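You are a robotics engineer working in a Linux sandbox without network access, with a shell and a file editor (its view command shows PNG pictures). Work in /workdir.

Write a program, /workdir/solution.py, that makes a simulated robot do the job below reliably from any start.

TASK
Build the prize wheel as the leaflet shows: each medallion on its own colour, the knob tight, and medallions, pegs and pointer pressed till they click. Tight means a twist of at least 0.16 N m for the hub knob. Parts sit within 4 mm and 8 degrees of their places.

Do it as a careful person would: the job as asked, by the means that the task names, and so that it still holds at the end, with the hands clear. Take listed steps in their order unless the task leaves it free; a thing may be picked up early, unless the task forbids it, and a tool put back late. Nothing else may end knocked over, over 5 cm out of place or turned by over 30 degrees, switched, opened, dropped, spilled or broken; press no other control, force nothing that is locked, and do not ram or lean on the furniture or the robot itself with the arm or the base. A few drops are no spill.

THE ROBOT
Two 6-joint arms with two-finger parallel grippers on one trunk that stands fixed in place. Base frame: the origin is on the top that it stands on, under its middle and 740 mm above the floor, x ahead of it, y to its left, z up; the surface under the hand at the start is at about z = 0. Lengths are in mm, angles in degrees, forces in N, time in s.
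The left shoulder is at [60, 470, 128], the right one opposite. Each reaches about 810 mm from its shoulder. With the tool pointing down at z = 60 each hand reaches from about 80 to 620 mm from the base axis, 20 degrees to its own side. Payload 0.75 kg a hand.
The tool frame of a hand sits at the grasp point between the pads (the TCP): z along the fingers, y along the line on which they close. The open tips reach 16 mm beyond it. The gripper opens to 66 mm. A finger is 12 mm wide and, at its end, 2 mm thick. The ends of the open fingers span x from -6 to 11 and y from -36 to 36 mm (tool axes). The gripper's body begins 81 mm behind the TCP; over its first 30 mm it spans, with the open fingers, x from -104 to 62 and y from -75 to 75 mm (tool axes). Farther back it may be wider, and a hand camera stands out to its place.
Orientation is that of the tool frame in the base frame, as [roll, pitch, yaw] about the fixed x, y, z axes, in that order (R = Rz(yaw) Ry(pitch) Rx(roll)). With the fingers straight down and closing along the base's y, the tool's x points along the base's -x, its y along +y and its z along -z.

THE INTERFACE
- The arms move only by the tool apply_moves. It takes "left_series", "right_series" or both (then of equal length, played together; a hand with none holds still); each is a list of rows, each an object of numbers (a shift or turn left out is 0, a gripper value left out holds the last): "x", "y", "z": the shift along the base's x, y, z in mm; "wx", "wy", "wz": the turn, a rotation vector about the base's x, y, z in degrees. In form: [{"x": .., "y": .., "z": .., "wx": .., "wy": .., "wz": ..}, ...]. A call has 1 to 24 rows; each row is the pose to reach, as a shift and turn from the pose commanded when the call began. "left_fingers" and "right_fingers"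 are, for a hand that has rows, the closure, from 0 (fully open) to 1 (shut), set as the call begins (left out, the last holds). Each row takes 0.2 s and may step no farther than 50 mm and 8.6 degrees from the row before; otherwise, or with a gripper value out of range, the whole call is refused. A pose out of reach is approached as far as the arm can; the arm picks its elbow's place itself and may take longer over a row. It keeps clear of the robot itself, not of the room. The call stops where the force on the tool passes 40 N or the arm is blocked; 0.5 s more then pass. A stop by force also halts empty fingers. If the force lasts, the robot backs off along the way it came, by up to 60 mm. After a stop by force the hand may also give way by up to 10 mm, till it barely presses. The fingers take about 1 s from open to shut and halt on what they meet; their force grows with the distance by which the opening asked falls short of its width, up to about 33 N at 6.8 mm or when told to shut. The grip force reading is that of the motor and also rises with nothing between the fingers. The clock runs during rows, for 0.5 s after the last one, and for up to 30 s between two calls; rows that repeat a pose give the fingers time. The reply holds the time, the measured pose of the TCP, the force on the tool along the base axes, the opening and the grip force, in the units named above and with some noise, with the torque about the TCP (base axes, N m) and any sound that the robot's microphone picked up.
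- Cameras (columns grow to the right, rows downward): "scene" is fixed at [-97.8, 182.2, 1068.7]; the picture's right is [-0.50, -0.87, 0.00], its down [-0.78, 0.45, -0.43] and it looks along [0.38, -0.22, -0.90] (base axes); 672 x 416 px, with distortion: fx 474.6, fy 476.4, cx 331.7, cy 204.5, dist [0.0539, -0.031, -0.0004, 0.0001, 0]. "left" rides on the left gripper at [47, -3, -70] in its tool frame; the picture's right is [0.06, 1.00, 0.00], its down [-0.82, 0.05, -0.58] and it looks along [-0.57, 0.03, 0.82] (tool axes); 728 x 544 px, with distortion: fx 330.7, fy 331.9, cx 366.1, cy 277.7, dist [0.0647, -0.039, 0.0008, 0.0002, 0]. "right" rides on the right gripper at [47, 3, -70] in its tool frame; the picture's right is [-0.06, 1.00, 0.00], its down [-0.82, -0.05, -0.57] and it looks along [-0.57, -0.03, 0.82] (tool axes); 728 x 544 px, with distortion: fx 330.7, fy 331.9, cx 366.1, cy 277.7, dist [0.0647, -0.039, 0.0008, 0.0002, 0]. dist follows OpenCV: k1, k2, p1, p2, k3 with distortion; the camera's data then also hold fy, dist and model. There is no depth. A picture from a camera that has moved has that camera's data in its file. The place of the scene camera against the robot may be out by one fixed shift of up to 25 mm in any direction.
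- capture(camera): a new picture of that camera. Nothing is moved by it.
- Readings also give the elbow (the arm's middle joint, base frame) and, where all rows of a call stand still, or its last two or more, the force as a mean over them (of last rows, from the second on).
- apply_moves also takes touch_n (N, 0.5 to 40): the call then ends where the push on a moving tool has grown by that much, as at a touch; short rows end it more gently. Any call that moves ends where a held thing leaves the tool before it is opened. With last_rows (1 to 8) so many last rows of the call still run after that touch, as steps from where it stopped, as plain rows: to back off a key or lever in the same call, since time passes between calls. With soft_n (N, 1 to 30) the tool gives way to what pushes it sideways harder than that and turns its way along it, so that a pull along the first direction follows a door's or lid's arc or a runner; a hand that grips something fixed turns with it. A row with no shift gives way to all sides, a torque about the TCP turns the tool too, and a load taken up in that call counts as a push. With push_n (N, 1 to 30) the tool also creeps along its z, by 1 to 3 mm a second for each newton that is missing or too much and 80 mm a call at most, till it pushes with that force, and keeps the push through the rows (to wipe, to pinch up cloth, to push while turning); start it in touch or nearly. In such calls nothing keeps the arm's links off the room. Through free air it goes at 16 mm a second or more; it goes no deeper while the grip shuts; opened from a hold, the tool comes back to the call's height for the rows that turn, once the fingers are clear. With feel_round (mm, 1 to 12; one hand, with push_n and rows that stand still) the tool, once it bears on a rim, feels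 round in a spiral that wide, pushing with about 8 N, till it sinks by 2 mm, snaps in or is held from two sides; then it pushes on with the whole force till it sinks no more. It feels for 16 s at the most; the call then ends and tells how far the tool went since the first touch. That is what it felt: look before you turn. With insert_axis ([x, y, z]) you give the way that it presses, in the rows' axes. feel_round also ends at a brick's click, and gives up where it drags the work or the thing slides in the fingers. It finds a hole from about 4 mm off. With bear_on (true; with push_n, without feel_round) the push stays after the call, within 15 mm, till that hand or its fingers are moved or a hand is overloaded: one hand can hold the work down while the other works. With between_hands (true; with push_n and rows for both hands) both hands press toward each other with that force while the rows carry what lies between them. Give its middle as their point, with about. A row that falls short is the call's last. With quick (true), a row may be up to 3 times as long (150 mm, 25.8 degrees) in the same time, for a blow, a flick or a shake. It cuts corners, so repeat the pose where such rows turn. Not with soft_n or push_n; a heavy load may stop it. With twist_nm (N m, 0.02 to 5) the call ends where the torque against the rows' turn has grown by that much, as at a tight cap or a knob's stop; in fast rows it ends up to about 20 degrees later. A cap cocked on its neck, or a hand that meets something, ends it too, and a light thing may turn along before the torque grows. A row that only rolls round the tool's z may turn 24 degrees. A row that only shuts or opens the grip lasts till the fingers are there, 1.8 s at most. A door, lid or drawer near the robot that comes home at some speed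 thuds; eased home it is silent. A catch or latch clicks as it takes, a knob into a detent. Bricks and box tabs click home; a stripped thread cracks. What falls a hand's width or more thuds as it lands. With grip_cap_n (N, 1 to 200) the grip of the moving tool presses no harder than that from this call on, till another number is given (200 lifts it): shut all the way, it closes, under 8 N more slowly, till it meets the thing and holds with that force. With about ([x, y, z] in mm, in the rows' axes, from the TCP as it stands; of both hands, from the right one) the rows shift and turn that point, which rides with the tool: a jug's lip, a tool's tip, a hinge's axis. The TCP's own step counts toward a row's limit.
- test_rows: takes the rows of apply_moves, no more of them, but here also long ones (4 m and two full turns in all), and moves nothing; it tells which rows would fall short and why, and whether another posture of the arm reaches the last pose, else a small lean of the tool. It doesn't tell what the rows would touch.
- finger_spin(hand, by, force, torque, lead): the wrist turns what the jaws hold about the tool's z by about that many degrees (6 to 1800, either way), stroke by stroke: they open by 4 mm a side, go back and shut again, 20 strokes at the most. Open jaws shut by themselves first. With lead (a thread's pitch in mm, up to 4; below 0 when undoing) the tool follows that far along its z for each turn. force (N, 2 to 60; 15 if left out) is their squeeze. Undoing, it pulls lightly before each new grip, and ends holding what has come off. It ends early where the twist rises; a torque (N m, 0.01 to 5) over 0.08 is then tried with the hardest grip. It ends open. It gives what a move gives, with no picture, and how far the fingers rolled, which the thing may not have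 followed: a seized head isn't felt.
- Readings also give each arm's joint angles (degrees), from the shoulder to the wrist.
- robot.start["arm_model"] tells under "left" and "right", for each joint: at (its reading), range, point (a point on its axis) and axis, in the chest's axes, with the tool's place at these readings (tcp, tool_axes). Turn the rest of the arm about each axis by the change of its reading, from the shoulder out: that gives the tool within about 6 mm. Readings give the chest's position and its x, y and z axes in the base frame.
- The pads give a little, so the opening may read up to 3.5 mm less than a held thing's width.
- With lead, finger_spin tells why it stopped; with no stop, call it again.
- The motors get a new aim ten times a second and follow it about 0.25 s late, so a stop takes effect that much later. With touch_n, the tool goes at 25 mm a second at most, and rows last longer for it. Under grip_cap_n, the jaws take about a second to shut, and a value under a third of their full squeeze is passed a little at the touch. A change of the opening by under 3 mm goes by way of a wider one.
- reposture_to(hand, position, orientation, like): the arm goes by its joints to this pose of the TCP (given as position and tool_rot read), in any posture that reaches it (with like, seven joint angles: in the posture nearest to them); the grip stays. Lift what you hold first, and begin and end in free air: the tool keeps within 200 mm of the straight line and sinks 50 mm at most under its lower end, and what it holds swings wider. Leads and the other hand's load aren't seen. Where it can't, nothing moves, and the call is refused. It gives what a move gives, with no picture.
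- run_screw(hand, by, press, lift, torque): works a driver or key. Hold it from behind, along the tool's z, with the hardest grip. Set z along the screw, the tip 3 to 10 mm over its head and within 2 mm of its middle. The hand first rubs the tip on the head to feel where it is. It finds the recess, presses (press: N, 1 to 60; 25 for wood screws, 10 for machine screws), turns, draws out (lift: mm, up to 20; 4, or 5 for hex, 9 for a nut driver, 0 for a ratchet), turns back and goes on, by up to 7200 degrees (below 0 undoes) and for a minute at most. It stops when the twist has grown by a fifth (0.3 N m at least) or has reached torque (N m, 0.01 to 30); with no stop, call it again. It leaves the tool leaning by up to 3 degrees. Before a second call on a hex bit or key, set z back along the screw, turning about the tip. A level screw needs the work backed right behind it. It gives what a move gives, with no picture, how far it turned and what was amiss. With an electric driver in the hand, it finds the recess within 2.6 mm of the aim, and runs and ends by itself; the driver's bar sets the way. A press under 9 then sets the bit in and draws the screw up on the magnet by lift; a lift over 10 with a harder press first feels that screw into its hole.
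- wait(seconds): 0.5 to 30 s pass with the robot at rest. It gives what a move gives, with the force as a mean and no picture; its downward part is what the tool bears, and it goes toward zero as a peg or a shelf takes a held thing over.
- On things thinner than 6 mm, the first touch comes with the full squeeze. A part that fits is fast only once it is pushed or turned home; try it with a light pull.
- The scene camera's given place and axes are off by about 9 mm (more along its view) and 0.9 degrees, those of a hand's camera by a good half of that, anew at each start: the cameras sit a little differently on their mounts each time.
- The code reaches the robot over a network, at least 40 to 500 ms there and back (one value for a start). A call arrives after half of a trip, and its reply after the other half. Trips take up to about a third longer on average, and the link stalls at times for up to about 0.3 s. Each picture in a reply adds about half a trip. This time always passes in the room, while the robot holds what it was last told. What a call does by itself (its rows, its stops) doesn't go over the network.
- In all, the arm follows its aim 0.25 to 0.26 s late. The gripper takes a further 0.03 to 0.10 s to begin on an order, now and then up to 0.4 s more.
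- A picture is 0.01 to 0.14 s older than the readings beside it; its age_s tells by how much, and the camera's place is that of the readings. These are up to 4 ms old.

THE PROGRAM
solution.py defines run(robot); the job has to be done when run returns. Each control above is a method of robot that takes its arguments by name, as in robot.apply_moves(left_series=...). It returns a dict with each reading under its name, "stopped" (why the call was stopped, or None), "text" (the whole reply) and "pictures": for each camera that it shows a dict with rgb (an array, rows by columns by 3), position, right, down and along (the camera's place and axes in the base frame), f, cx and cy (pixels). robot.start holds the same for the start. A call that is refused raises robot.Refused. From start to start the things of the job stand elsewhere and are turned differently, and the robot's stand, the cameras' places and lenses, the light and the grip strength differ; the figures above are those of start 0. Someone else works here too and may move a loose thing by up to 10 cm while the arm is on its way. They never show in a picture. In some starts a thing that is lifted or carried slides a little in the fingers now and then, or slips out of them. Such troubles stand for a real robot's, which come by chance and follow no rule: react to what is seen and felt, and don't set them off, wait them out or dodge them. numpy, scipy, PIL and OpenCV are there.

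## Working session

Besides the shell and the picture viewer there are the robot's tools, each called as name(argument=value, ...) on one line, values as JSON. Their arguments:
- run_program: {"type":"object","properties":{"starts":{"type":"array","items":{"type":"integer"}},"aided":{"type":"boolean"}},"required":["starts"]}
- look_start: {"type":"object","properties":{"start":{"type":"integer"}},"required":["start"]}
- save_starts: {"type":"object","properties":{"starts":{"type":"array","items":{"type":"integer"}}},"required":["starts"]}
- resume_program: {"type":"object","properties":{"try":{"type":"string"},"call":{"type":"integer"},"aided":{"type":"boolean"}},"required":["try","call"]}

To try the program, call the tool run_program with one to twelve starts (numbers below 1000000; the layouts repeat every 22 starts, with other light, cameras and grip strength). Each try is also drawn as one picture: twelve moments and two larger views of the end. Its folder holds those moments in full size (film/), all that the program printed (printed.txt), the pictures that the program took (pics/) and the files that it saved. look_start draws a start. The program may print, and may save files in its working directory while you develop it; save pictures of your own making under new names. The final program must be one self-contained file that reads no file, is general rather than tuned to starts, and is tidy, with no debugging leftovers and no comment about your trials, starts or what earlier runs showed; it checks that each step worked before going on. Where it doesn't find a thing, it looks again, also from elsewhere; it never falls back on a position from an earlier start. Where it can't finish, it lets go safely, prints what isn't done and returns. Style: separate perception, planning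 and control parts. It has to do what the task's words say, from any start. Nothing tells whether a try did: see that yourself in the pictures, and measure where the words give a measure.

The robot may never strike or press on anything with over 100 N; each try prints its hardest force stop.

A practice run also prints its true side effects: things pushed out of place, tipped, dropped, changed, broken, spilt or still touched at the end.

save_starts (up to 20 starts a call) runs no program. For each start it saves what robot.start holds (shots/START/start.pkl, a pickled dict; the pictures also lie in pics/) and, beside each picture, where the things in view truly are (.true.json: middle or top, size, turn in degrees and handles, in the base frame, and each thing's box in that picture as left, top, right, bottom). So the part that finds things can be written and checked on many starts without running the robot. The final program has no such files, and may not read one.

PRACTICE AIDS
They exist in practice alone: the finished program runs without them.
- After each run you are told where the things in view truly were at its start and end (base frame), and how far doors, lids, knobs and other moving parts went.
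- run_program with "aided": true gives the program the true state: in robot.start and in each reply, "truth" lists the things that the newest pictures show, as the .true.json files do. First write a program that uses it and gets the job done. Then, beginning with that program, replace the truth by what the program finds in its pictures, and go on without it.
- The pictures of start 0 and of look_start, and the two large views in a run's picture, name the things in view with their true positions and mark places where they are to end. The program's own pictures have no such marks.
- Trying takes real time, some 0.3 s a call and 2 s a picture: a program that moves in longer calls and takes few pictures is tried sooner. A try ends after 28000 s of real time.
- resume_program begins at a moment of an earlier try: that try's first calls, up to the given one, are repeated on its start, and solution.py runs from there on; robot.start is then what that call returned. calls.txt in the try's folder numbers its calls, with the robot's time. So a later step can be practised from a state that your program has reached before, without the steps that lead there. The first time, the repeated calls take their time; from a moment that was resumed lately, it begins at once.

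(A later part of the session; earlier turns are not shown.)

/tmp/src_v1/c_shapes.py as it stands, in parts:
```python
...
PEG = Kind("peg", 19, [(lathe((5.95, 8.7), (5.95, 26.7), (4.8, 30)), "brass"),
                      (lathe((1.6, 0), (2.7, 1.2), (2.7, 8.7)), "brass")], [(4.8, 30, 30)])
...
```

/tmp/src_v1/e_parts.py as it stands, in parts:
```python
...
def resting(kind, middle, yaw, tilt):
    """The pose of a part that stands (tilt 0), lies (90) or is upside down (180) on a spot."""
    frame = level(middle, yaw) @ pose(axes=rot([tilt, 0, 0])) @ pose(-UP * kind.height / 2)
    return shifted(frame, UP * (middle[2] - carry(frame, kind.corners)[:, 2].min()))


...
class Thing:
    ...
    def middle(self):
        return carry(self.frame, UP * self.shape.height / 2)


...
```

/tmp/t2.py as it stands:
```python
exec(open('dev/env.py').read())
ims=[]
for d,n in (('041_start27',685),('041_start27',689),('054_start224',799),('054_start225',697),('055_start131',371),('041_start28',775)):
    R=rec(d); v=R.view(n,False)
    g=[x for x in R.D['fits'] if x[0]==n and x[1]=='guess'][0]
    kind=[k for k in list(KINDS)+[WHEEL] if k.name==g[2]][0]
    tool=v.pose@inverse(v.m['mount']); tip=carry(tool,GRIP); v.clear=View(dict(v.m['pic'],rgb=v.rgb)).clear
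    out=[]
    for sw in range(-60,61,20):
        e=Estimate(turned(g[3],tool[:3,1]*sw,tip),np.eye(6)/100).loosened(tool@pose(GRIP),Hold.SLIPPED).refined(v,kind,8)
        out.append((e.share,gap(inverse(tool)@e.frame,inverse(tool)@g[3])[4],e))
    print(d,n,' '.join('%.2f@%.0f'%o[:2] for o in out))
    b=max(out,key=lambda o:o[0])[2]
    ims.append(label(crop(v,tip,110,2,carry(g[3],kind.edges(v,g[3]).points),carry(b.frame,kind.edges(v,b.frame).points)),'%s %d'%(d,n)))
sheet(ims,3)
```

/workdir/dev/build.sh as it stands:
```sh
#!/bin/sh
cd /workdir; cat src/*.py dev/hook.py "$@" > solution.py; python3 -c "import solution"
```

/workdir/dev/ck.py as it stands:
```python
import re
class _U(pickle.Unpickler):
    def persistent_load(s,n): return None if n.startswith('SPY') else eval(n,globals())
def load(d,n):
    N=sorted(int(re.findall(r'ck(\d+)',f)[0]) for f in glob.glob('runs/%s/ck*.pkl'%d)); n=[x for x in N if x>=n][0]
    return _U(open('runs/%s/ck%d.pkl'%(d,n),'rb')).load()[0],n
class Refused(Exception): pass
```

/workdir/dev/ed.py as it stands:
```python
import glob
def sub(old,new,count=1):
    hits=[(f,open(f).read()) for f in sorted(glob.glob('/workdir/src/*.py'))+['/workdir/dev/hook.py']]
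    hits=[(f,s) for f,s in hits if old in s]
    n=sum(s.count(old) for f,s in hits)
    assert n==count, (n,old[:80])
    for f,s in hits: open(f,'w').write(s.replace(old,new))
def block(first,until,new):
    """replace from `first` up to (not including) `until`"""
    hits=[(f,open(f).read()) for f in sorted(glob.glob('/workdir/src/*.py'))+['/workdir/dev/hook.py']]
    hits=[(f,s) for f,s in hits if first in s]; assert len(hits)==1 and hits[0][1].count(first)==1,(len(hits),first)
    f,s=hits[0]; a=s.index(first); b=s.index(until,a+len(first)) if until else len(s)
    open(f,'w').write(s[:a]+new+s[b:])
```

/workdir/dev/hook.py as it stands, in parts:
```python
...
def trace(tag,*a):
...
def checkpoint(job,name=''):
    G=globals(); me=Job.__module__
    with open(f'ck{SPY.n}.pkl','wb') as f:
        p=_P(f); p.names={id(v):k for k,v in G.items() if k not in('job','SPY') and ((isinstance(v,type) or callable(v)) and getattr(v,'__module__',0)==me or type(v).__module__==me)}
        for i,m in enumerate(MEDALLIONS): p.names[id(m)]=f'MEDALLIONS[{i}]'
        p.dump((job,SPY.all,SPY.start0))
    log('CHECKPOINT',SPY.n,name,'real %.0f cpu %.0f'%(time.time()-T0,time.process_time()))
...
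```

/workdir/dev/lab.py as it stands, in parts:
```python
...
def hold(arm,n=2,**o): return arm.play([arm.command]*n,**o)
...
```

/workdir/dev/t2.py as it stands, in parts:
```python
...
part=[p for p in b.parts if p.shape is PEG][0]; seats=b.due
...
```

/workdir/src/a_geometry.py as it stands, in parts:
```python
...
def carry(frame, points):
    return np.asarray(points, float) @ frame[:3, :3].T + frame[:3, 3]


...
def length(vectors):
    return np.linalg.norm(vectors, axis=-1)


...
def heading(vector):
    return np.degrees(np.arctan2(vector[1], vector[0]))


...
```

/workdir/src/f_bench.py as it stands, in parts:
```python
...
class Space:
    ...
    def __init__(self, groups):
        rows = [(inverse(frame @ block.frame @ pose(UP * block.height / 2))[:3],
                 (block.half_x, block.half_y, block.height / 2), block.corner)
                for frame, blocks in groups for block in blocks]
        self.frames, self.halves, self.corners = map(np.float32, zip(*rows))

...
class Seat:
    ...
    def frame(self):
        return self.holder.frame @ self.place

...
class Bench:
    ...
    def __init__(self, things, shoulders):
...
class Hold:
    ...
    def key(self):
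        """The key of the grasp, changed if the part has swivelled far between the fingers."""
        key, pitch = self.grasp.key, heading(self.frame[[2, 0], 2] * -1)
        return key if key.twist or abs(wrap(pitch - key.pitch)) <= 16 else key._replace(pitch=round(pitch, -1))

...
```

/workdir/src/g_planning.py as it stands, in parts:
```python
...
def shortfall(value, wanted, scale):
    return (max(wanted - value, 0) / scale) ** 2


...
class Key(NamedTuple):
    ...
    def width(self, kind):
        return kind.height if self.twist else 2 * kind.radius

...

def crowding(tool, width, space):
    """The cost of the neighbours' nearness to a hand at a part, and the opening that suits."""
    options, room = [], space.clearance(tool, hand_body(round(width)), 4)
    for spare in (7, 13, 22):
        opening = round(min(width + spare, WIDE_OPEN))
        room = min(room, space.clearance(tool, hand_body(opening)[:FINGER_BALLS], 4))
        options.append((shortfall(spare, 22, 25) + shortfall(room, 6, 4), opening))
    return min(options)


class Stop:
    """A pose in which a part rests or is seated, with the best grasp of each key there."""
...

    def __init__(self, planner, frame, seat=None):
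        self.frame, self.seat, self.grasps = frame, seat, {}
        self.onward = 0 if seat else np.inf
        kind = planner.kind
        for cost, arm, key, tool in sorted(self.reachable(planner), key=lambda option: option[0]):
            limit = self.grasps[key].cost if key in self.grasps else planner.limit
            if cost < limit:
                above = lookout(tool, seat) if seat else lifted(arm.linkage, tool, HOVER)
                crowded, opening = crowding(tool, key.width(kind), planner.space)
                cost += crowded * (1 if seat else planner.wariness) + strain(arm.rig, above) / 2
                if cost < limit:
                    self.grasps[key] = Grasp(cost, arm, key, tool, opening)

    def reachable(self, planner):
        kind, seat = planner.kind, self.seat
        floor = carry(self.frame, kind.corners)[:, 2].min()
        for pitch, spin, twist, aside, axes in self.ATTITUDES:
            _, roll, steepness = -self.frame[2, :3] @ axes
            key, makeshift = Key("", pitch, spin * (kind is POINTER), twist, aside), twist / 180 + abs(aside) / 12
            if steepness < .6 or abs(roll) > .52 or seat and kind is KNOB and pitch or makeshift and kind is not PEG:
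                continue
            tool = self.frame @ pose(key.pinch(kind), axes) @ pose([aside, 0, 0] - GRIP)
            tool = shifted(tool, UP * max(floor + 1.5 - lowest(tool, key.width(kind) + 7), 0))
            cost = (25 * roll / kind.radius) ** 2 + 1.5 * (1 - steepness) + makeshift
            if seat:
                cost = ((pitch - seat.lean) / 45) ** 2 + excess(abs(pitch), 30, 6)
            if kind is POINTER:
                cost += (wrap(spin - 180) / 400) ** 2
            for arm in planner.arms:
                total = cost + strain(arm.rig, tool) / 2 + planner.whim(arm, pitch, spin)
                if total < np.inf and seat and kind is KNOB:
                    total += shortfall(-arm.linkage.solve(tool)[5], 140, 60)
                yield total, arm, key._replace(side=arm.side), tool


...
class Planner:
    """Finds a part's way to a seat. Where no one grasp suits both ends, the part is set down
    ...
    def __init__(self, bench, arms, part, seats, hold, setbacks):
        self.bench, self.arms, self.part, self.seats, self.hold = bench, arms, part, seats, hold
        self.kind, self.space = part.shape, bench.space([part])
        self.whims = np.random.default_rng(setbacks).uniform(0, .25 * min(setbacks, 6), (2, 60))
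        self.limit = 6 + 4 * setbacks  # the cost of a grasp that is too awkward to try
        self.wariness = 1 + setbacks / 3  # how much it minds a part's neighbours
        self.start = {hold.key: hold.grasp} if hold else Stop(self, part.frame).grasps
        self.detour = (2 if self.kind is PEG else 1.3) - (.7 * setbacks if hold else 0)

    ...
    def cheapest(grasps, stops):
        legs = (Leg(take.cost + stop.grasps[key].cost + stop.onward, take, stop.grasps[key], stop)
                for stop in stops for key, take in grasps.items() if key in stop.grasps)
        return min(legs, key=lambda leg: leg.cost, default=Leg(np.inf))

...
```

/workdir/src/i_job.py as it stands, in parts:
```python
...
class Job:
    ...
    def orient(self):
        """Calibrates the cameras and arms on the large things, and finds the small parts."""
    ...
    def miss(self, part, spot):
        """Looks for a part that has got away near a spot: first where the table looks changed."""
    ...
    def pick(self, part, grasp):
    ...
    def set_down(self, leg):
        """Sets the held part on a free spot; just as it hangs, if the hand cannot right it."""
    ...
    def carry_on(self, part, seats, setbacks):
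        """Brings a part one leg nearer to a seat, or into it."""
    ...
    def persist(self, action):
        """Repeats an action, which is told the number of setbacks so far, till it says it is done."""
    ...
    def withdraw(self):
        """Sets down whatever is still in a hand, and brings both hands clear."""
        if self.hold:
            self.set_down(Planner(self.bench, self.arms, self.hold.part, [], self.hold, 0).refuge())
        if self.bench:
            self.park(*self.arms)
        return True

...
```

```bash
cd /workdir; python - <<'E'
exec(open('/workdir/dev/ed.py').read())
sub('(25 * roll / kind.radius)','(33 * roll / kind.radius)')
sub('def crowding(tool, width, space):','def crowding(tool, width, space, wariness):')
sub('''        options.append((shortfall(spare, 22, 25) + shortfall(room, 6, 4), opening))''','''        nearness = wariness * shortfall(room, 6, 4) + min(shortfall(room, 0, 1.2), 5)
        options.append((shortfall(spare, 22, 25) + nearness, opening))''')
sub('''crowding(tool, key.width(kind), planner.space)
                cost += crowded * (1 if seat else planner.wariness) + strain''','''crowding(tool, key.width(kind), planner.space, wariness)
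                cost += crowded + strain''')
sub('def __init__(self, planner, frame, seat=None):','def __init__(self, planner, frame, seat=None, wariness=1):')
sub('if key in self.grasps else planner.limit','if key in self.grasps else planner.limit + 7 * (wariness > 1)')
sub('''        self.wariness = 1 + setbacks / 3  # how much it minds a part's neighbours
''','')
sub('''        self.start = {hold.key: hold.grasp} if hold else Stop(self, part.frame).grasps
''','''        wariness = 1.2 + setbacks / 2  # of the neighbours, where the part lies now
        self.start = {hold.key: hold.grasp} if hold else Stop(self, part.frame, None, wariness).grasps
''')
E
python dev/t2.py; for f in runs/05[347]_*/log.txt; do s=$(echo $f | sed -E 's/.*start([0-9]+).*/\1/'); grep -E "^LEG" $f | awk -v s=$s '{for(i=1;i<=NF;i++) if($i=="cost") c=$(i+1); if(c>5.9|| (c>3.2 && $3!="peg")) print s%22, s, $0}'; done | sort -n | cut -c1-150
```

```text
[('bearing', np.float64(27.2)), ('knob', np.float64(16.2)), ('red medallion', np.float64(13.05)), ('yellow medallion', np.float64(13.05)), ('green medallion', np.float64(13.05)), ('blue medallion', np.float64(13.05)), ('white medallion', np.float64(13.05)), ('black medallion', np.float64(13.05)), ('peg', np.float64(5.95)), ('spacer', np.float64(8.9)), ('pointer', np.float64(10.0)), ('wheel', np.float64(17.0))]
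orig [0. 0. 0.]
     {(0, 8): '3.6@-90', (0, 0): '7.4@-50', (90, 4): '11.7@90', (90, 0): '12.6@90'}
     0 10.3 take 7.4 ('right', 50, 0, 0, 0) 19 roll -0.26 stage 1 [110. -15.   0.] 8.6s
     2 15.0 take 11.0 ('right', 50, 0, 0, 0) 19 roll -0.26 stage 1 [110. -15.   0.] 7.3s
orig-2 [1. 0. 0.]
     {(0, 8): '5.1@-90', (0, 0): '7.7@-70', (90, 0): '12.0@90', (90, 4): '12.1@90'}
     0 13.1 take 10.2 ('right', 50, 0, 0, 0) 19 roll -0.26 stage 1 [110. -15.   0.] 7.2s
     2 18.4 take 14.8 ('right', -40, 0, 0, 0) 19 roll 0.26 stage 1 [ 455. -300.    0.] 7.5s
orig+2 [0. 0. 0.]
     {(0, 8): '2.1@-90', (0, 0): '3.7@-110', (90, 4): '12.2@-90', (90, 0): '12.8@90'}
     0 9.6 take 6.6 ('right', 50, 0, 0, 0) 19 roll -0.26 stage 1 [110. -15.   0.] 5.7s
     2 13.9 take 3.7 ('right', -90, 0, 0, -8) 19 roll 0.00 stage 0 [118.  58.   6.] 9.4s
rim [1. 0. 0.]
     {(90, 4): '1.6@-90', (90, 0): '3.5@-90', (0, 0): '9.2@-120', (0, 8): '10.4@-90'}
     0 8.2 take 1.6 ('right', -90, 0, 90, -4) 52 roll 0.00 stage 0 [97.  8.  6.] 6.1s
     2 11.2 take 2.6 ('right', -90, 0, 90, -4) 52 roll 0.00 stage 0 [118.  58.   6.] 6.9s
rim15 [1. 0. 0.]
     {(90, 4): '7.0@90', (90, 0): '9.1@90', (0, 0): '9.5@-70', (0, 8): '11.8@-90'}
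     0 13.6 take 7.0 ('right', -90, 0, 90, -4) 37 roll 0.00 stage 0 [97.  8.  6.] 5.8s
     2 18.5 take 10.8 ('right', 70, 0, 0, 0) 19 roll -0.50 stage 0 [ 95. -15.   6.] 6.7s
rim-2 [3. 0. 0.]
     {(90, 4): '1.6@-90', (90, 0): '3.5@-90', (0, 0): '9.2@-120', (0, 8): '10.4@-90'}
     0 8.2 take 1.6 ('right', -90, 0, 90, -4) 52 roll 0.00 stage 0 [97.  8.  6.] 5.7s
     2 11.2 take 2.6 ('right', -90, 0, 90, -4) 52 roll 0.00 stage 0 [118.  58.   6.] 6.6s
rim-5 [5. 0. 0.]
     {(90, 4): '1.9@-90', (90, 0): '5.5@-90', (0, 0): '8.9@-120', (0, 8): '10.9@-90'}
     0 8.5 take 1.9 ('right', -90, 0, 90, -4) 52 roll 0.00 stage 0 [97.  8.  6.] 7.2s
     2 11.9 take 3.3 ('right', -90, 0, 90, -4) 52 roll 0.00 stage 0 [118.  58.   6.] 10.4s
far rim [-1.  0.  0.]
     {(90, 4): '1.4@-90', (90, 0): '3.5@-90', (0, 0): '8.4@-90', (0, 8): '9.1@-90'}
     0 7.8 take 1.4 ('right', -90, 0, 90, 4) 52 roll 0.00 stage 0 [97. 22.  6.] 6.4s
     2 11.1 take 2.4 ('right', -90, 0, 90, 4) 52 roll 0.00 stage 0 [97. 22.  6.] 7.3s
side [0. 1. 0.]
     {(90, 4): '1.4@90', (90, 0): '3.5@90', (0, 0): '8.4@-100', (0, 8): '9.2@90'}
     0 7.9 take 1.5 ('right', -90, 0, 90, 4) 52 roll 0.00 stage 0 [97. 22.  6.] 5.6s
     2 11.2 take 2.5 ('right', -90, 0, 90, 4) 52 roll 0.00 stage 0 [97. 22.  6.] 6.9s
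corner [-1.  0.  0.]
     {(0, 0): '8.7@-100', (0, 8): '9.2@-90', (90, 0): '10.3@-90', (90, 4): '10.6@-90'}
     0 13.2 take 10.3 ('right', 50, 0, 0, 0) 34 roll -0.00 stage 1 [110. -15.   0.] 5.9s
     2 19.0 take 10.0 ('right', -90, 0, 0, 0) 19 roll -0.50 stage 0 [118.  58.   6.] 7.1s
corner [-1.  0.  0.]
     {(0, 0): '8.5@80', (0, 8): '9.2@90', (90, 0): '10.3@90', (90, 4): '10.6@90'}
     0 13.1 take 10.2 ('right', 50, 0, 0, 0) 34 roll -0.00 stage 1 [110. -15.   0.] 6.0s
     2 16.3 take 8.8 ('right', 80, 0, 0, 0) 19 roll -0.50 stage 0 [ 95. -15.   6.] 7.7s
outside [-3.  0.  0.]
     {(90, 4): '1.6@-90', (90, 0): '4.4@-90'}
     0 8.0 take 1.6 ('right', -90, 0, 90, 4) 52 roll 0.00 stage 0 [97. 22.  6.] 8.1s
     2 11.2 take 2.5 ('right', -90, 0, 90, 4) 52 roll 0.00 stage 0 [97. 22.  6.] 7.6s
5 225 LEG #660 peg [399.9 -45.9 4.8] up -0.0 cost 7.3 ('right', 80, 0) op 34 19 stage 0.0 [110.0 0.0 5.9] turn 0
5 225 LEG #677 peg [109.3 23.9 4.2] up 0.1 cost 10.2 ('left', 50, 0) op 19 34 stage 1.0 [110.0 -15.0 0.0] turn 0
5 225 LEG #699 peg [109.4 26.9 3.6] up 0.0 cost 11.1 ('left', 50, 0) op 19 19 stage 0.0 [117.5 58.0 5.9] turn 0
5 225 LEG #735 peg [134.5 32.2 5.9] up 0.0 cost 8.7 ('left', 100, 0) op 25 19 stage 0.0 [117.5 58.0 5.9] turn 0
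5 225 LEG #818 peg [218.1 -208.6 10.0] up 0.0 cost 7.5 ('right', 50, 0) op 19 34 stage 1.0 [110.0 -15.0 0.0] turn 0
5 665 LEG #704 peg [400.8 -48.1 5.6] up 0.0 cost 8.6 ('right', 110, 0) op 34 19 stage 0.0 [455.0 -285.0 5.9] turn 0
5 665 LEG #711 peg [401.5 -42.8 5.1] up 0.2 cost 8.8 ('right', -30, 0) op 19 34 seat [359.6 47.2 43.0] turn 0
5 665 LEG #735 peg [401.8 -47.6 8.4] up -0.2 cost 10.3 ('right', 110, 0) op 19 19 stage 0.0 [462.5 -313.0 5.9] turn 0
5 665 LEG #815 peg [218.8 -206.9 10.0] up 0.0 cost 7.5 ('right', 50, 0) op 19 34 stage 1.0 [110.0 -15.0 0.0] turn 0
6 6 LEG #780 peg [275.4 -264.1 10.0] up 0.0 cost 6.8 ('right', 80, 0) op 19 34 stage 0.0 [110.0 45.0 5.9] turn 0
6 666 LEG #824 peg [275.1 -265.1 10.0] up 0.0 cost 6.7 ('right', 80, 0) op 19 34 stage 0.0 [110.0 45.0 5.9] turn 0
9 559 LEG #1052 peg [322.3 -97.9 6.0] up 0.0 cost 8.3 ('right', 110, 0) op 34 19 stage 0.0 [237.5 -88.0 5.9] turn 0
9 559 LEG #459 knob [208.1 -466.2 9.0] up 1.0 cost 3.6 ('right', -30, 0) op 54 54 stage 1.0 [125.0 45.0 0.0] turn 0
12 232 LEG #712 peg [457.5 -390.5 10.0] up 0.0 cost 6.7 ('right', 50, 0) op 19 34 stage 1.0 [455.0 -300.0 4.0] turn 0
18 678 LEG #828 peg [264.2 -51.5 7.9] up -0.2 cost 6.1 ('right', 120, 0) op 25 34 stage 0.0 [440.0 -300.0 5.9] turn 0
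21 131 LEG #786 peg [39.8 -350.6 15.0] up -1.0 cost 11.3 ('right', 140, 0) op 34 34 stage 0.0 [462.5 -313.0 5.9] turn 0
21 131 LEG #851 peg [422.6 -276.0 5.9] up 0.0 cost 6.0 ('right', 50, 0) op 34 34 stage 1.0 [170.0 -90.0 4.0] turn 0
21 241 LEG #736 peg [39.6 -351.6 15.0] up 1.0 cost 6.1 ('right', -30, 0) op 34 34 seat [135.1 82.7 43.0] turn 0
```

```bash
cd /workdir; python - <<'E'
exec(open('/workdir/dev/ed.py').read())
sub('''            cost = (33 * roll / kind.radius) ** 2 + 1.5 * (1 - steepness) + makeshift
''','''            cost = 1.5 * (1 - steepness) + makeshift
            cost += (50 if kind is PEG else 3) * roll ** 2  # the higher finger soon misses a thin peg
''')
sub('planner.limit + 7 * (wariness > 1)','planner.limit * wariness')
sub('wariness = 1.2 + setbacks / 2','wariness = 1.3 + setbacks / 2')
E
python dev/t2.py | grep -v "{" | head -30; cat dev/x15.py; grep CHECKPOINT runs/054_start225/log.txt runs/057_start665/log.txt runs/054_start232/log.txt runs/057_start666/log.txt | grep -E "peg|spacer" | awk '{print $1,$2,$3}' | tr '\n' ';'
```

```text
[('bearing', np.float64(27.2)), ('knob', np.float64(16.2)), ('red medallion', np.float64(13.05)), ('yellow medallion', np.float64(13.05)), ('green medallion', np.float64(13.05)), ('blue medallion', np.float64(13.05)), ('white medallion', np.float64(13.05)), ('black medallion', np.float64(13.05)), ('peg', np.float64(5.95)), ('spacer', np.float64(8.9)), ('pointer', np.float64(10.0)), ('wheel', np.float64(17.0))]
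orig [0. 0. 0.]
     0 11.9 take 3.8 ('right', -90, 0, 0, -8) 19 roll 0.00 stage 0 [118.  58.   6.] 5.1s
     2 16.5 take 12.5 ('right', 50, 0, 0, 0) 19 roll -0.26 stage 1 [110. -15.   0.] 5.9s
orig-2 [1. 0. 0.]
     0 13.4 take 5.4 ('right', -90, 0, 0, -8) 19 roll 0.00 stage 0 [118.  58.   6.] 5.3s
     2 19.1 take 8.9 ('right', -90, 0, 0, -8) 19 roll 0.00 stage 0 [118.  58.   6.] 6.0s
orig+2 [0. 0. 0.]
     0 10.3 take 2.2 ('right', -90, 0, 0, -8) 19 roll 0.00 stage 0 [118.  58.   6.] 5.2s
     2 13.9 take 3.8 ('right', -90, 0, 0, -8) 19 roll 0.00 stage 0 [118.  58.   6.] 6.0s
rim [1. 0. 0.]
     0 8.3 take 1.6 ('right', -90, 0, 90, -4) 52 roll 0.00 stage 0 [97.  8.  6.] 5.2s
     2 11.3 take 2.7 ('right', -90, 0, 90, -4) 52 roll 0.00 stage 0 [118.  58.   6.] 6.0s
rim15 [1. 0. 0.]
     0 14.0 take 7.3 ('right', -90, 0, 90, -4) 37 roll 0.00 stage 0 [97.  8.  6.] 5.1s
     2 19.9 take 11.3 ('right', -90, 0, 90, -4) 37 roll 0.00 stage 0 [118.  58.   6.] 6.3s
rim-2 [3. 0. 0.]
     0 8.3 take 1.6 ('right', -90, 0, 90, -4) 52 roll 0.00 stage 0 [97.  8.  6.] 5.9s
     2 11.3 take 2.7 ('right', -90, 0, 90, -4) 52 roll 0.00 stage 0 [118.  58.   6.] 6.3s
rim-5 [5. 0. 0.]
     0 8.6 take 2.0 ('right', -90, 0, 90, -4) 52 roll 0.00 stage 0 [97.  8.  6.] 5.3s
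     2 12.0 take 3.4 ('right', -90, 0, 90, -4) 52 roll 0.00 stage 0 [118.  58.   6.] 6.4s
far rim [-1.  0.  0.]
     0 7.9 take 1.4 ('right', -90, 0, 90, 4) 52 roll 0.00 stage 0 [97. 22.  6.] 5.3s
     2 11.2 take 2.5 ('right', -90, 0, 90, 4) 52 roll 0.00 stage 0 [97. 22.  6.] 6.1s
side [0. 1. 0.]
     0 8.0 take 1.5 ('right', -90, 0, 90, 4) 52 roll 0.00 stage 0 [97. 22.  6.] 5.2s
     2 11.3 take 2.6 ('right', -90, 0, 90, 4) 52 roll 0.00 stage 0 [97. 22.  6.] 6.0s
corner [-1.  0.  0.]
     0 no hand can take the peg to its seat
MAXSB=8
def main(job):
    job.persist(lambda s: job.orient() or True); b=job.bench
    for step in b.steps[:2]+[b.steps[5]]: checkpoint(job); job.fit_one(step)
    seat=b.seats[-1]; _sight=Hold.sight; wrong=[1]
    def sight(self,view):
        _sight(self,view)
        if wrong: wrong.pop(); self.guess=self.frame=turned(self.frame,[0,56,0],GRIP)
    Hold.sight=sight
    for _ in range(3):
        if not seat.filled: checkpoint(job); job.fit_one([seat])
    job.withdraw(); print(job.unclicked)
runs/054_start225/log.txt:CHECKPOINT 518 peg;runs/054_start225/log.txt:CHECKPOINT 549 peg;runs/054_start225/log.txt:CHECKPOINT 574 peg;runs/054_start225/log.txt:CHECKPOINT 602 peg;runs/054_start225/log.txt:CHECKPOINT 641 peg;runs/054_start225/log.txt:CHECKPOINT 818 peg;runs/054_start225/log.txt:CHECKPOINT 871 spacer;runs/057_start665/log.txt:CHECKPOINT 567 peg;runs/057_start665/log.txt:CHECKPOINT 593 peg;runs/057_start665/log.txt:CHECKPOINT 621 peg;runs/057_start665/log.txt:CHECKPOINT 651 peg;runs/057_start665/log.txt:CHECKPOINT 697 peg;runs/057_start665/log.txt:CHECKPOINT 815 peg;runs/057_start665/log.txt:CHECKPOINT 874 spacer;runs/054_start232/log.txt:CHECKPOINT 548 peg;runs/054_start232/log.txt:CHECKPOINT 573 peg;runs/054_start232/log.txt:CHECKPOINT 606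 peg;runs/054_start232/log.txt:CHECKPOINT 640 peg;runs/054_start232/log.txt:CHECKPOINT 675 peg;runs/054_start232/log.txt:CHECKPOINT 712 peg;runs/054_start232/log.txt:CHECKPOINT 772 spacer;runs/057_start666/log.txt:CHECKPOINT 618 peg;runs/057_start666/log.txt:CHECKPOINT 644 peg;runs/057_start666/log.txt:CHECKPOINT 671 peg;runs/057_start666/log.txt:CHECKPOINT 701 peg;runs/057_start666/log.txt:CHECKPOINT 733 peg;runs/057_start666/log.txt:CHECKPOINT 824 peg;runs/057_start666/log.txt:CHECKPOINT 911 spacer;
```

```bash
cd /workdir; cat > dev/x16.py <<'E'
MAXSB=16
def main(job):
    job.persist(lambda s: job.orient() or True); b=job.bench; seats=b.steps[4]; T=b.tray.frame
    def near(at): return min([p for p in b.parts if p.shape is PEG],key=lambda p:length(p.middle-at))
    def one(part,frames=None):
        box=[part]
        def act(s):
            if box[0] not in b.candidates: box[0]=near(box[0].middle)
            p=box[0]
            if frames is None: job.carry_on(p,seats,s); return True
            P=Planner(b,job.arms,p,seats,job.hold,s); leg=P.cheapest(P.start,[Stop(P,f) for f in frames])
            if not leg.take: print('no way'); return True
            trace('leg',p,leg,0)
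            if not job.hold: job.pick(p,leg.take)
            job.set_down(leg); return True
        checkpoint(job); job.persist(act); print('leg done',SPY.n,box[0].middle.round()); return box[0]
    lying=[p for p in b.parts if p.shape is PEG and abs(p.frame[2,2])<.5]
    lying.sort(key=lambda p:-min([g.cost for k,g in Planner(b,job.arms,p,seats,None,0).start.items() if not k.twist and not k.aside],default=99))
    for part in lying[:2]: last=one(part)
    rng=np.random.default_rng(int(SPY.start['pictures']['scene']['rgb'].sum()%1000))
    def lay(x,y,yaw,z=4): return resting(PEG,carry(T,[x,y,z]),heading(T[:,0])+yaw,90)
    last=min([p for p in b.parts if p.shape is PEG and abs(p.frame[2,2])<.5],key=lambda p:length(p.middle-last.middle),default=None)
    if last:
        for frames in ([lay(x,-104,y) for x in (-46,0,46) for y in [rng.choice([90,-90])]],[lay(s*134,y,a) for s in (1,-1) for y in (-40,0,40) for a in [rng.choice([0,180])]]):
            last=one(last,frames); job.miss(last,last.middle); last=one(last)
    job.withdraw()
E
dev/build.sh dev/x16.py
```

```text
(no output)
```

run_program(starts=[2205,27,49,665,12,6], aided=true)

```text
start 2205: the program ran to its end; ended at 888 s after 399 calls; force stops 0; side effects: none; picture: runs/059_start2205/film.png
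truly, at the start (base frame, mm): wheel base middle [308.0, 90.0, 45.0], turned -90.0 degrees; nylon bearing middle [328.0, -412.0, 6.0], turned 49.0 degrees; prize wheel middle [324.0, 401.0, 20.0], turned -67.0 degrees; long spacer middle [274.0, -215.0, 33.0], turned -10.0 degrees; red medallion middle [276.0, -120.0, 15.0], turned 20.0 degrees; yellow medallion middle [482.0, -236.0, 11.0], turned 26.0 degrees; green medallion middle [134.0, -96.0, 11.0], turned -98.0 degrees; blue medallion middle [171.0, -349.0, 11.0], turned -51.0 degrees; white medallion middle [289.0, -169.0, 15.0], turned 162.0 degrees; hub knob middle [391.0, -130.0, 13.0], turned -30.0 degrees; black medallion middle [471.0, -143.0, 11.0], turned -140.0 degrees; brass peg middle [136.0, -221.0, 15.0], turned 109.0 degrees; brass peg middle [216.0, -210.0, 10.0], turned 149.0 degrees; brass peg middle [311.0, -253.0, 19.0], turned 61.0 degrees; brass peg middle [283.0, -295.0, 19.0], turned 86.0 degrees; brass peg middle [141.0, -290.0, 15.0], turned -33.0 degrees
truly, at the end (base frame, mm): wheel base middle [308.0, 90.0, 45.0], turned -90.0 degrees; nylon bearing middle [328.0, -412.0, 6.0], turned 49.0 degrees; prize wheel middle [324.0, 401.0, 20.0], turned -67.0 degrees; long spacer middle [274.0, -215.0, 33.0], turned -9.0 degrees; red medallion middle [276.0, -120.0, 15.0], turned 20.0 degrees; yellow medallion middle [482.0, -236.0, 11.0], turned 26.0 degrees; green medallion middle [134.0, -96.0, 11.0], turned -98.0 degrees; blue medallion middle [171.0, -349.0, 11.0], turned -51.0 degrees; white medallion middle [289.0, -169.0, 15.0], turned 162.0 degrees; hub knob middle [391.0, -130.0, 13.0], turned -30.0 degrees; black medallion middle [471.0, -143.0, 11.0], turned -140.0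 degrees; brass peg middle [136.0, -221.0, 15.0], turned 109.0 degrees; brass peg middle [126.0, 44.0, 6.0], turned -60.0 degrees; brass peg middle [311.0, -253.0, 19.0], turned 61.0 degrees; brass peg middle [283.0, -295.0, 19.0], turned 86.0 degrees; brass peg middle [141.0, -290.0, 15.0], turned -33.0 degrees
leg done 155 [125.  45.   6.]
setback: the peg lies otherwise than it seemed to
   at 161
leg done 186 [110.  15.   6.]
setback: the peg is not where it was seen
   at 216
leg done 241 [ 211. -162.   10.]
leg done 320 [125.  45.   6.]
leg done 346 [ 276. -342.   10.]
leg done 398 [125.  45.   6.]
DONE
calls 399 real 803 robot 582 cpu 147 mem 315

start 27: the program ran to its end; ended at 827 s after 342 calls; force stops 0; side effects: none; picture: runs/059_start27/film.png
truly, at the start (base frame, mm): wheel base middle [308.0, 90.0, 45.0], turned -90.0 degrees; nylon bearing middle [328.0, -412.0, 6.0], turned 49.0 degrees; prize wheel middle [324.0, 401.0, 20.0], turned -67.0 degrees; long spacer middle [274.0, -215.0, 33.0], turned -10.0 degrees; red medallion middle [276.0, -120.0, 15.0], turned 20.0 degrees; yellow medallion middle [482.0, -236.0, 11.0], turned 26.0 degrees; green medallion middle [134.0, -96.0, 11.0], turned -98.0 degrees; blue medallion middle [171.0, -349.0, 11.0], turned -51.0 degrees; white medallion middle [289.0, -169.0, 15.0], turned 162.0 degrees; hub knob middle [391.0, -130.0, 13.0], turned -30.0 degrees; black medallion middle [471.0, -143.0, 11.0], turned -140.0 degrees; brass peg middle [136.0, -221.0, 15.0], turned 109.0 degrees; brass peg middle [216.0, -210.0, 10.0], turned 149.0 degrees; brass peg middle [311.0, -253.0, 19.0], turned 61.0 degrees; brass peg middle [283.0, -295.0, 19.0], turned 86.0 degrees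; brass peg middle [141.0, -290.0, 15.0], turned -33.0 degrees
truly, at the end (base frame, mm): wheel base middle [308.0, 90.0, 45.0], turned -90.0 degrees; nylon bearing middle [328.0, -412.0, 6.0], turned 49.0 degrees; prize wheel middle [324.0, 401.0, 20.0], turned -67.0 degrees; long spacer middle [274.0, -215.0, 33.0], turned -10.0 degrees; red medallion middle [276.0, -120.0, 15.0], turned 20.0 degrees; yellow medallion middle [482.0, -236.0, 11.0], turned 26.0 degrees; green medallion middle [134.0, -96.0, 11.0], turned -98.0 degrees; blue medallion middle [171.0, -349.0, 11.0], turned -51.0 degrees; white medallion middle [289.0, -169.0, 15.0], turned 162.0 degrees; hub knob middle [391.0, -130.0, 13.0], turned -30.0 degrees; black medallion middle [471.0, -143.0, 11.0], turned -140.0 degrees; brass peg middle [136.0, -221.0, 15.0], turned 109.0 degrees; brass peg middle [125.0, 46.0, 6.0], turned -31.0 degrees; brass peg middle [311.0, -253.0, 19.0], turned 61.0 degrees; brass peg middle [283.0, -295.0, 19.0], turned 86.0 degrees; brass peg middle [141.0, -290.0, 15.0], turned -33.0 degrees
leg done 152 [125.  45.   6.]
leg done 179 [110. -15.   6.]
leg done 207 [ 211. -163.   10.]
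leg done 261 [110. -15.   6.]
leg done 288 [ 275. -343.   10.]
leg done 341 [110. -15.   6.]
DONE
calls 342 real 756 robot 553 cpu 133 mem 315

start 49: the program ran to its end; ended at 667 s after 333 calls; force stops 0; side effects: none; picture: runs/059_start49/film.png
truly, at the start (base frame, mm): wheel base middle [308.0, 90.0, 45.0], turned -90.0 degrees; nylon bearing middle [328.0, -412.0, 6.0], turned 49.0 degrees; prize wheel middle [324.0, 401.0, 20.0], turned -67.0 degrees; long spacer middle [274.0, -215.0, 33.0], turned -10.0 degrees; red medallion middle [276.0, -120.0, 15.0], turned 20.0 degrees; yellow medallion middle [482.0, -236.0, 11.0], turned 26.0 degrees; green medallion middle [134.0, -96.0, 11.0], turned -98.0 degrees; blue medallion middle [171.0, -349.0, 11.0], turned -51.0 degrees; white medallion middle [289.0, -169.0, 15.0], turned 162.0 degrees; hub knob middle [391.0, -130.0, 13.0], turned -30.0 degrees; black medallion middle [471.0, -143.0, 11.0], turned -140.0 degrees; brass peg middle [136.0, -221.0, 15.0], turned 109.0 degrees; brass peg middle [216.0, -210.0, 10.0], turned 149.0 degrees; brass peg middle [311.0, -253.0, 19.0], turned 61.0 degrees; brass peg middle [283.0, -295.0, 19.0], turned 86.0 degrees; brass peg middle [141.0, -290.0, 15.0], turned -33.0 degrees
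truly, at the end (base frame, mm): wheel base middle [308.0, 90.0, 45.0], turned -90.0 degrees; nylon bearing middle [328.0, -412.0, 6.0], turned 49.0 degrees; prize wheel middle [324.0, 401.0, 20.0], turned -67.0 degrees; long spacer middle [274.0, -216.0, 33.0], turned -10.0 degrees; red medallion middle [276.0, -121.0, 15.0], turned 20.0 degrees; yellow medallion middle [482.0, -236.0, 11.0], turned 26.0 degrees; green medallion middle [134.0, -96.0, 11.0], turned -98.0 degrees; blue medallion middle [171.0, -349.0, 11.0], turned -51.0 degrees; white medallion middle [289.0, -170.0, 15.0], turned 162.0 degrees; hub knob middle [391.0, -131.0, 13.0], turned -30.0 degrees; black medallion middle [471.0, -143.0, 11.0], turned -140.0 degrees; brass peg middle [136.0, -221.0, 15.0], turned 109.0 degrees; brass peg middle [126.0, -46.0, 6.0], turned -31.0 degrees; brass peg middle [311.0, -254.0, 19.0], turned 61.0 degrees; brass peg middle [283.0, -296.0, 19.0], turned 86.0 degrees; brass peg middle [141.0, -290.0, 15.0], turned -33.0 degrees
leg done 156 [125. -45.   6.]
leg done 182 [ 485. -405.    6.]
leg done 204 [ 209. -163.   10.]
leg done 258 [ 485. -405.    6.]
leg done 281 [ 275. -342.   10.]
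leg done 332 [ 485. -405.    6.]
DONE
calls 333 real 650 robot 460 cpu 121 mem 318

start 665: the program ran to its end; ended at 673 s after 301 calls; force stops 0; side effects: none; picture: runs/059_start665/film.png
truly, at the start (base frame, mm): wheel base middle [308.0, 90.0, 45.0], turned -90.0 degrees; nylon bearing middle [328.0, -412.0, 6.0], turned 49.0 degrees; prize wheel middle [324.0, 401.0, 20.0], turned -67.0 degrees; long spacer middle [274.0, -215.0, 33.0], turned -10.0 degrees; red medallion middle [276.0, -120.0, 15.0], turned 20.0 degrees; yellow medallion middle [482.0, -236.0, 11.0], turned 26.0 degrees; green medallion middle [134.0, -96.0, 11.0], turned -98.0 degrees; blue medallion middle [171.0, -349.0, 11.0], turned -51.0 degrees; white medallion middle [289.0, -169.0, 15.0], turned 162.0 degrees; hub knob middle [391.0, -130.0, 13.0], turned -30.0 degrees; black medallion middle [471.0, -143.0, 11.0], turned -140.0 degrees; brass peg middle [136.0, -221.0, 15.0], turned 109.0 degrees; brass peg middle [216.0, -210.0, 10.0], turned 149.0 degrees; brass peg middle [311.0, -253.0, 19.0], turned 61.0 degrees; brass peg middle [283.0, -295.0, 19.0], turned 86.0 degrees; brass peg middle [141.0, -290.0, 15.0], turned -33.0 degrees
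truly, at the end (base frame, mm): wheel base middle [308.0, 90.0, 45.0], turned -90.0 degrees; nylon bearing middle [328.0, -412.0, 6.0], turned 49.0 degrees; prize wheel middle [324.0, 401.0, 20.0], turned -67.0 degrees; long spacer middle [274.0, -215.0, 33.0], turned -10.0 degrees; red medallion middle [276.0, -120.0, 15.0], turned 20.0 degrees; yellow medallion middle [482.0, -236.0, 11.0], turned 26.0 degrees; green medallion middle [134.0, -96.0, 11.0], turned -98.0 degrees; blue medallion middle [171.0, -349.0, 11.0], turned -51.0 degrees; white medallion middle [289.0, -169.0, 15.0], turned 162.0 degrees; hub knob middle [391.0, -130.0, 13.0], turned -30.0 degrees; black medallion middle [471.0, -143.0, 11.0], turned -140.0 degrees; brass peg middle [136.0, -221.0, 15.0], turned 109.0 degrees; brass peg middle [125.0, 46.0, 6.0], turned -37.0 degrees; brass peg middle [311.0, -253.0, 19.0], turned 61.0 degrees; brass peg middle [283.0, -295.0, 19.0], turned 86.0 degrees; brass peg middle [141.0, -290.0, 15.0], turned -33.0 degrees
leg done 159 [125.  45.   6.]
leg done 183 [110.  15.   6.]
leg done 206 [ 211. -162.   10.]
leg done 247 [110. -15.   6.]
no way
leg done 247 [110. -15.   6.]
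leg done 300 [110.  15.  15.]
DONE
calls 301 real 605 robot 432 cpu 106 mem 319

start 12: the program ran to its end; ended at 413 s after 203 calls; force stops 0; side effects: none; picture: runs/059_start12/film.png
truly, at the start (base frame, mm): wheel base middle [358.0, 40.0, 45.0], turned -90.0 degrees; nylon bearing middle [273.0, -453.0, 6.0], turned 45.0 degrees; prize wheel middle [370.0, 302.0, 20.0], turned -69.0 degrees; long spacer middle [466.0, -193.0, 33.0], turned 176.0 degrees; red medallion middle [500.0, -48.0, 11.0], turned -116.0 degrees; yellow medallion middle [134.0, -310.0, 11.0], turned -140.0 degrees; green medallion middle [217.0, -157.0, 11.0], turned -42.0 degrees; blue medallion middle [503.0, -139.0, 11.0], turned 118.0 degrees; white medallion middle [505.0, 42.0, 11.0], turned 167.0 degrees; hub knob middle [453.0, -456.0, 9.0], turned 52.0 degrees; black medallion middle [421.0, -294.0, 15.0], turned -172.0 degrees; brass peg middle [326.0, -138.0, 19.0], turned 71.0 degrees; brass peg middle [425.0, -178.0, 19.0], turned 45.0 degrees; brass peg middle [524.0, -237.0, 15.0], turned -166.0 degrees; brass peg middle [159.0, -98.0, 15.0], turned 65.0 degrees; brass peg middle [431.0, -235.0, 19.0], turned 90.0 degrees
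truly, at the end (base frame, mm): wheel base middle [358.0, 40.0, 45.0], turned -90.0 degrees; nylon bearing middle [273.0, -453.0, 6.0], turned 45.0 degrees; prize wheel middle [370.0, 302.0, 20.0], turned -69.0 degrees; long spacer middle [466.0, -195.0, 33.0], turned 175.0 degrees; red medallion middle [500.0, -48.0, 11.0], turned -116.0 degrees; yellow medallion middle [134.0, -310.0, 11.0], turned -140.0 degrees; green medallion middle [217.0, -157.0, 11.0], turned -42.0 degrees; blue medallion middle [503.0, -139.0, 11.0], turned 118.0 degrees; white medallion middle [505.0, 42.0, 11.0], turned 167.0 degrees; hub knob middle [453.0, -456.0, 9.0], turned 52.0 degrees; black medallion middle [421.0, -296.0, 15.0], turned -172.0 degrees; brass peg middle [327.0, -140.0, 19.0], turned 71.0 degrees; brass peg middle [426.0, -180.0, 19.0], turned 45.0 degrees; brass peg middle [524.0, -237.0, 15.0], turned -166.0 degrees; brass peg middle [159.0, -98.0, 15.0], turned 65.0 degrees; brass peg middle [431.0, -237.0, 19.0], turned 90.0 degrees
setback: no hand can take the peg to its seat
   at 132
setback: the peg is not in the hand
   at 148
leg done 201 [110. -15.  15.]
DONE
calls 203 real 439 robot 288 cpu 80 mem 316

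start 6: the program ran to its end; ended at 708 s after 359 calls; force stops 0; side effects: none; picture: runs/059_start6/film.png
truly, at the start (base frame, mm): wheel base middle [368.0, 43.0, 45.0], turned -87.0 degrees; nylon bearing middle [363.0, -352.0, 10.0], turned -90.0 degrees; prize wheel middle [353.0, 342.0, 20.0], turned -99.0 degrees; long spacer middle [397.0, -228.0, 33.0], turned -127.0 degrees; red medallion middle [432.0, -463.0, 11.0], turned -12.0 degrees; yellow medallion middle [430.0, -179.0, 15.0], turned 14.0 degrees; green medallion middle [497.0, -196.0, 11.0], turned 29.0 degrees; blue medallion middle [516.0, -374.0, 11.0], turned 68.0 degrees; white medallion middle [142.0, -230.0, 11.0], turned -21.0 degrees; hub knob middle [237.0, -467.0, 9.0], turned -124.0 degrees; black medallion middle [140.0, -140.0, 11.0], turned -151.0 degrees; brass peg middle [280.0, -303.0, 19.0], turned -9.0 degrees; brass peg middle [273.0, -354.0, 19.0], turned -84.0 degrees; brass peg middle [272.0, -266.0, 10.0], turned -89.0 degrees; brass peg middle [431.0, -282.0, 19.0], turned 73.0 degrees; brass peg middle [521.0, -259.0, 15.0], turned 156.0 degrees
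truly, at the end (base frame, mm): wheel base middle [368.0, 43.0, 45.0], turned -87.0 degrees; nylon bearing middle [364.0, -353.0, 10.0], turned -90.0 degrees; prize wheel middle [353.0, 342.0, 20.0], turned -99.0 degrees; long spacer middle [398.0, -229.0, 33.0], turned -127.0 degrees; red medallion middle [432.0, -463.0, 11.0], turned -12.0 degrees; yellow medallion middle [430.0, -180.0, 15.0], turned 14.0 degrees; green medallion middle [497.0, -196.0, 11.0], turned 29.0 degrees; blue medallion middle [516.0, -374.0, 11.0], turned 68.0 degrees; white medallion middle [142.0, -230.0, 11.0], turned -21.0 degrees; hub knob middle [237.0, -467.0, 9.0], turned -124.0 degrees; black medallion middle [140.0, -140.0, 11.0], turned -151.0 degrees; brass peg middle [281.0, -305.0, 19.0], turned -9.0 degrees; brass peg middle [274.0, -356.0, 19.0], turned -83.0 degrees; brass peg middle [228.0, -74.0, 6.0], turned 30.0 degrees; brass peg middle [432.0, -283.0, 19.0], turned 73.0 degrees; brass peg middle [521.0, -259.0, 15.0], turned 156.0 degrees
leg done 170 [230. -75.   6.]
leg done 198 [125.  45.   6.]
leg done 225 [ 260. -213.   10.]
leg done 275 [125. -45.   6.]
leg done 305 [ 325. -393.   10.]
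leg done 358 [125. -45.   6.]
DONE
calls 359 real 703 robot 522 cpu 119 mem 315
```

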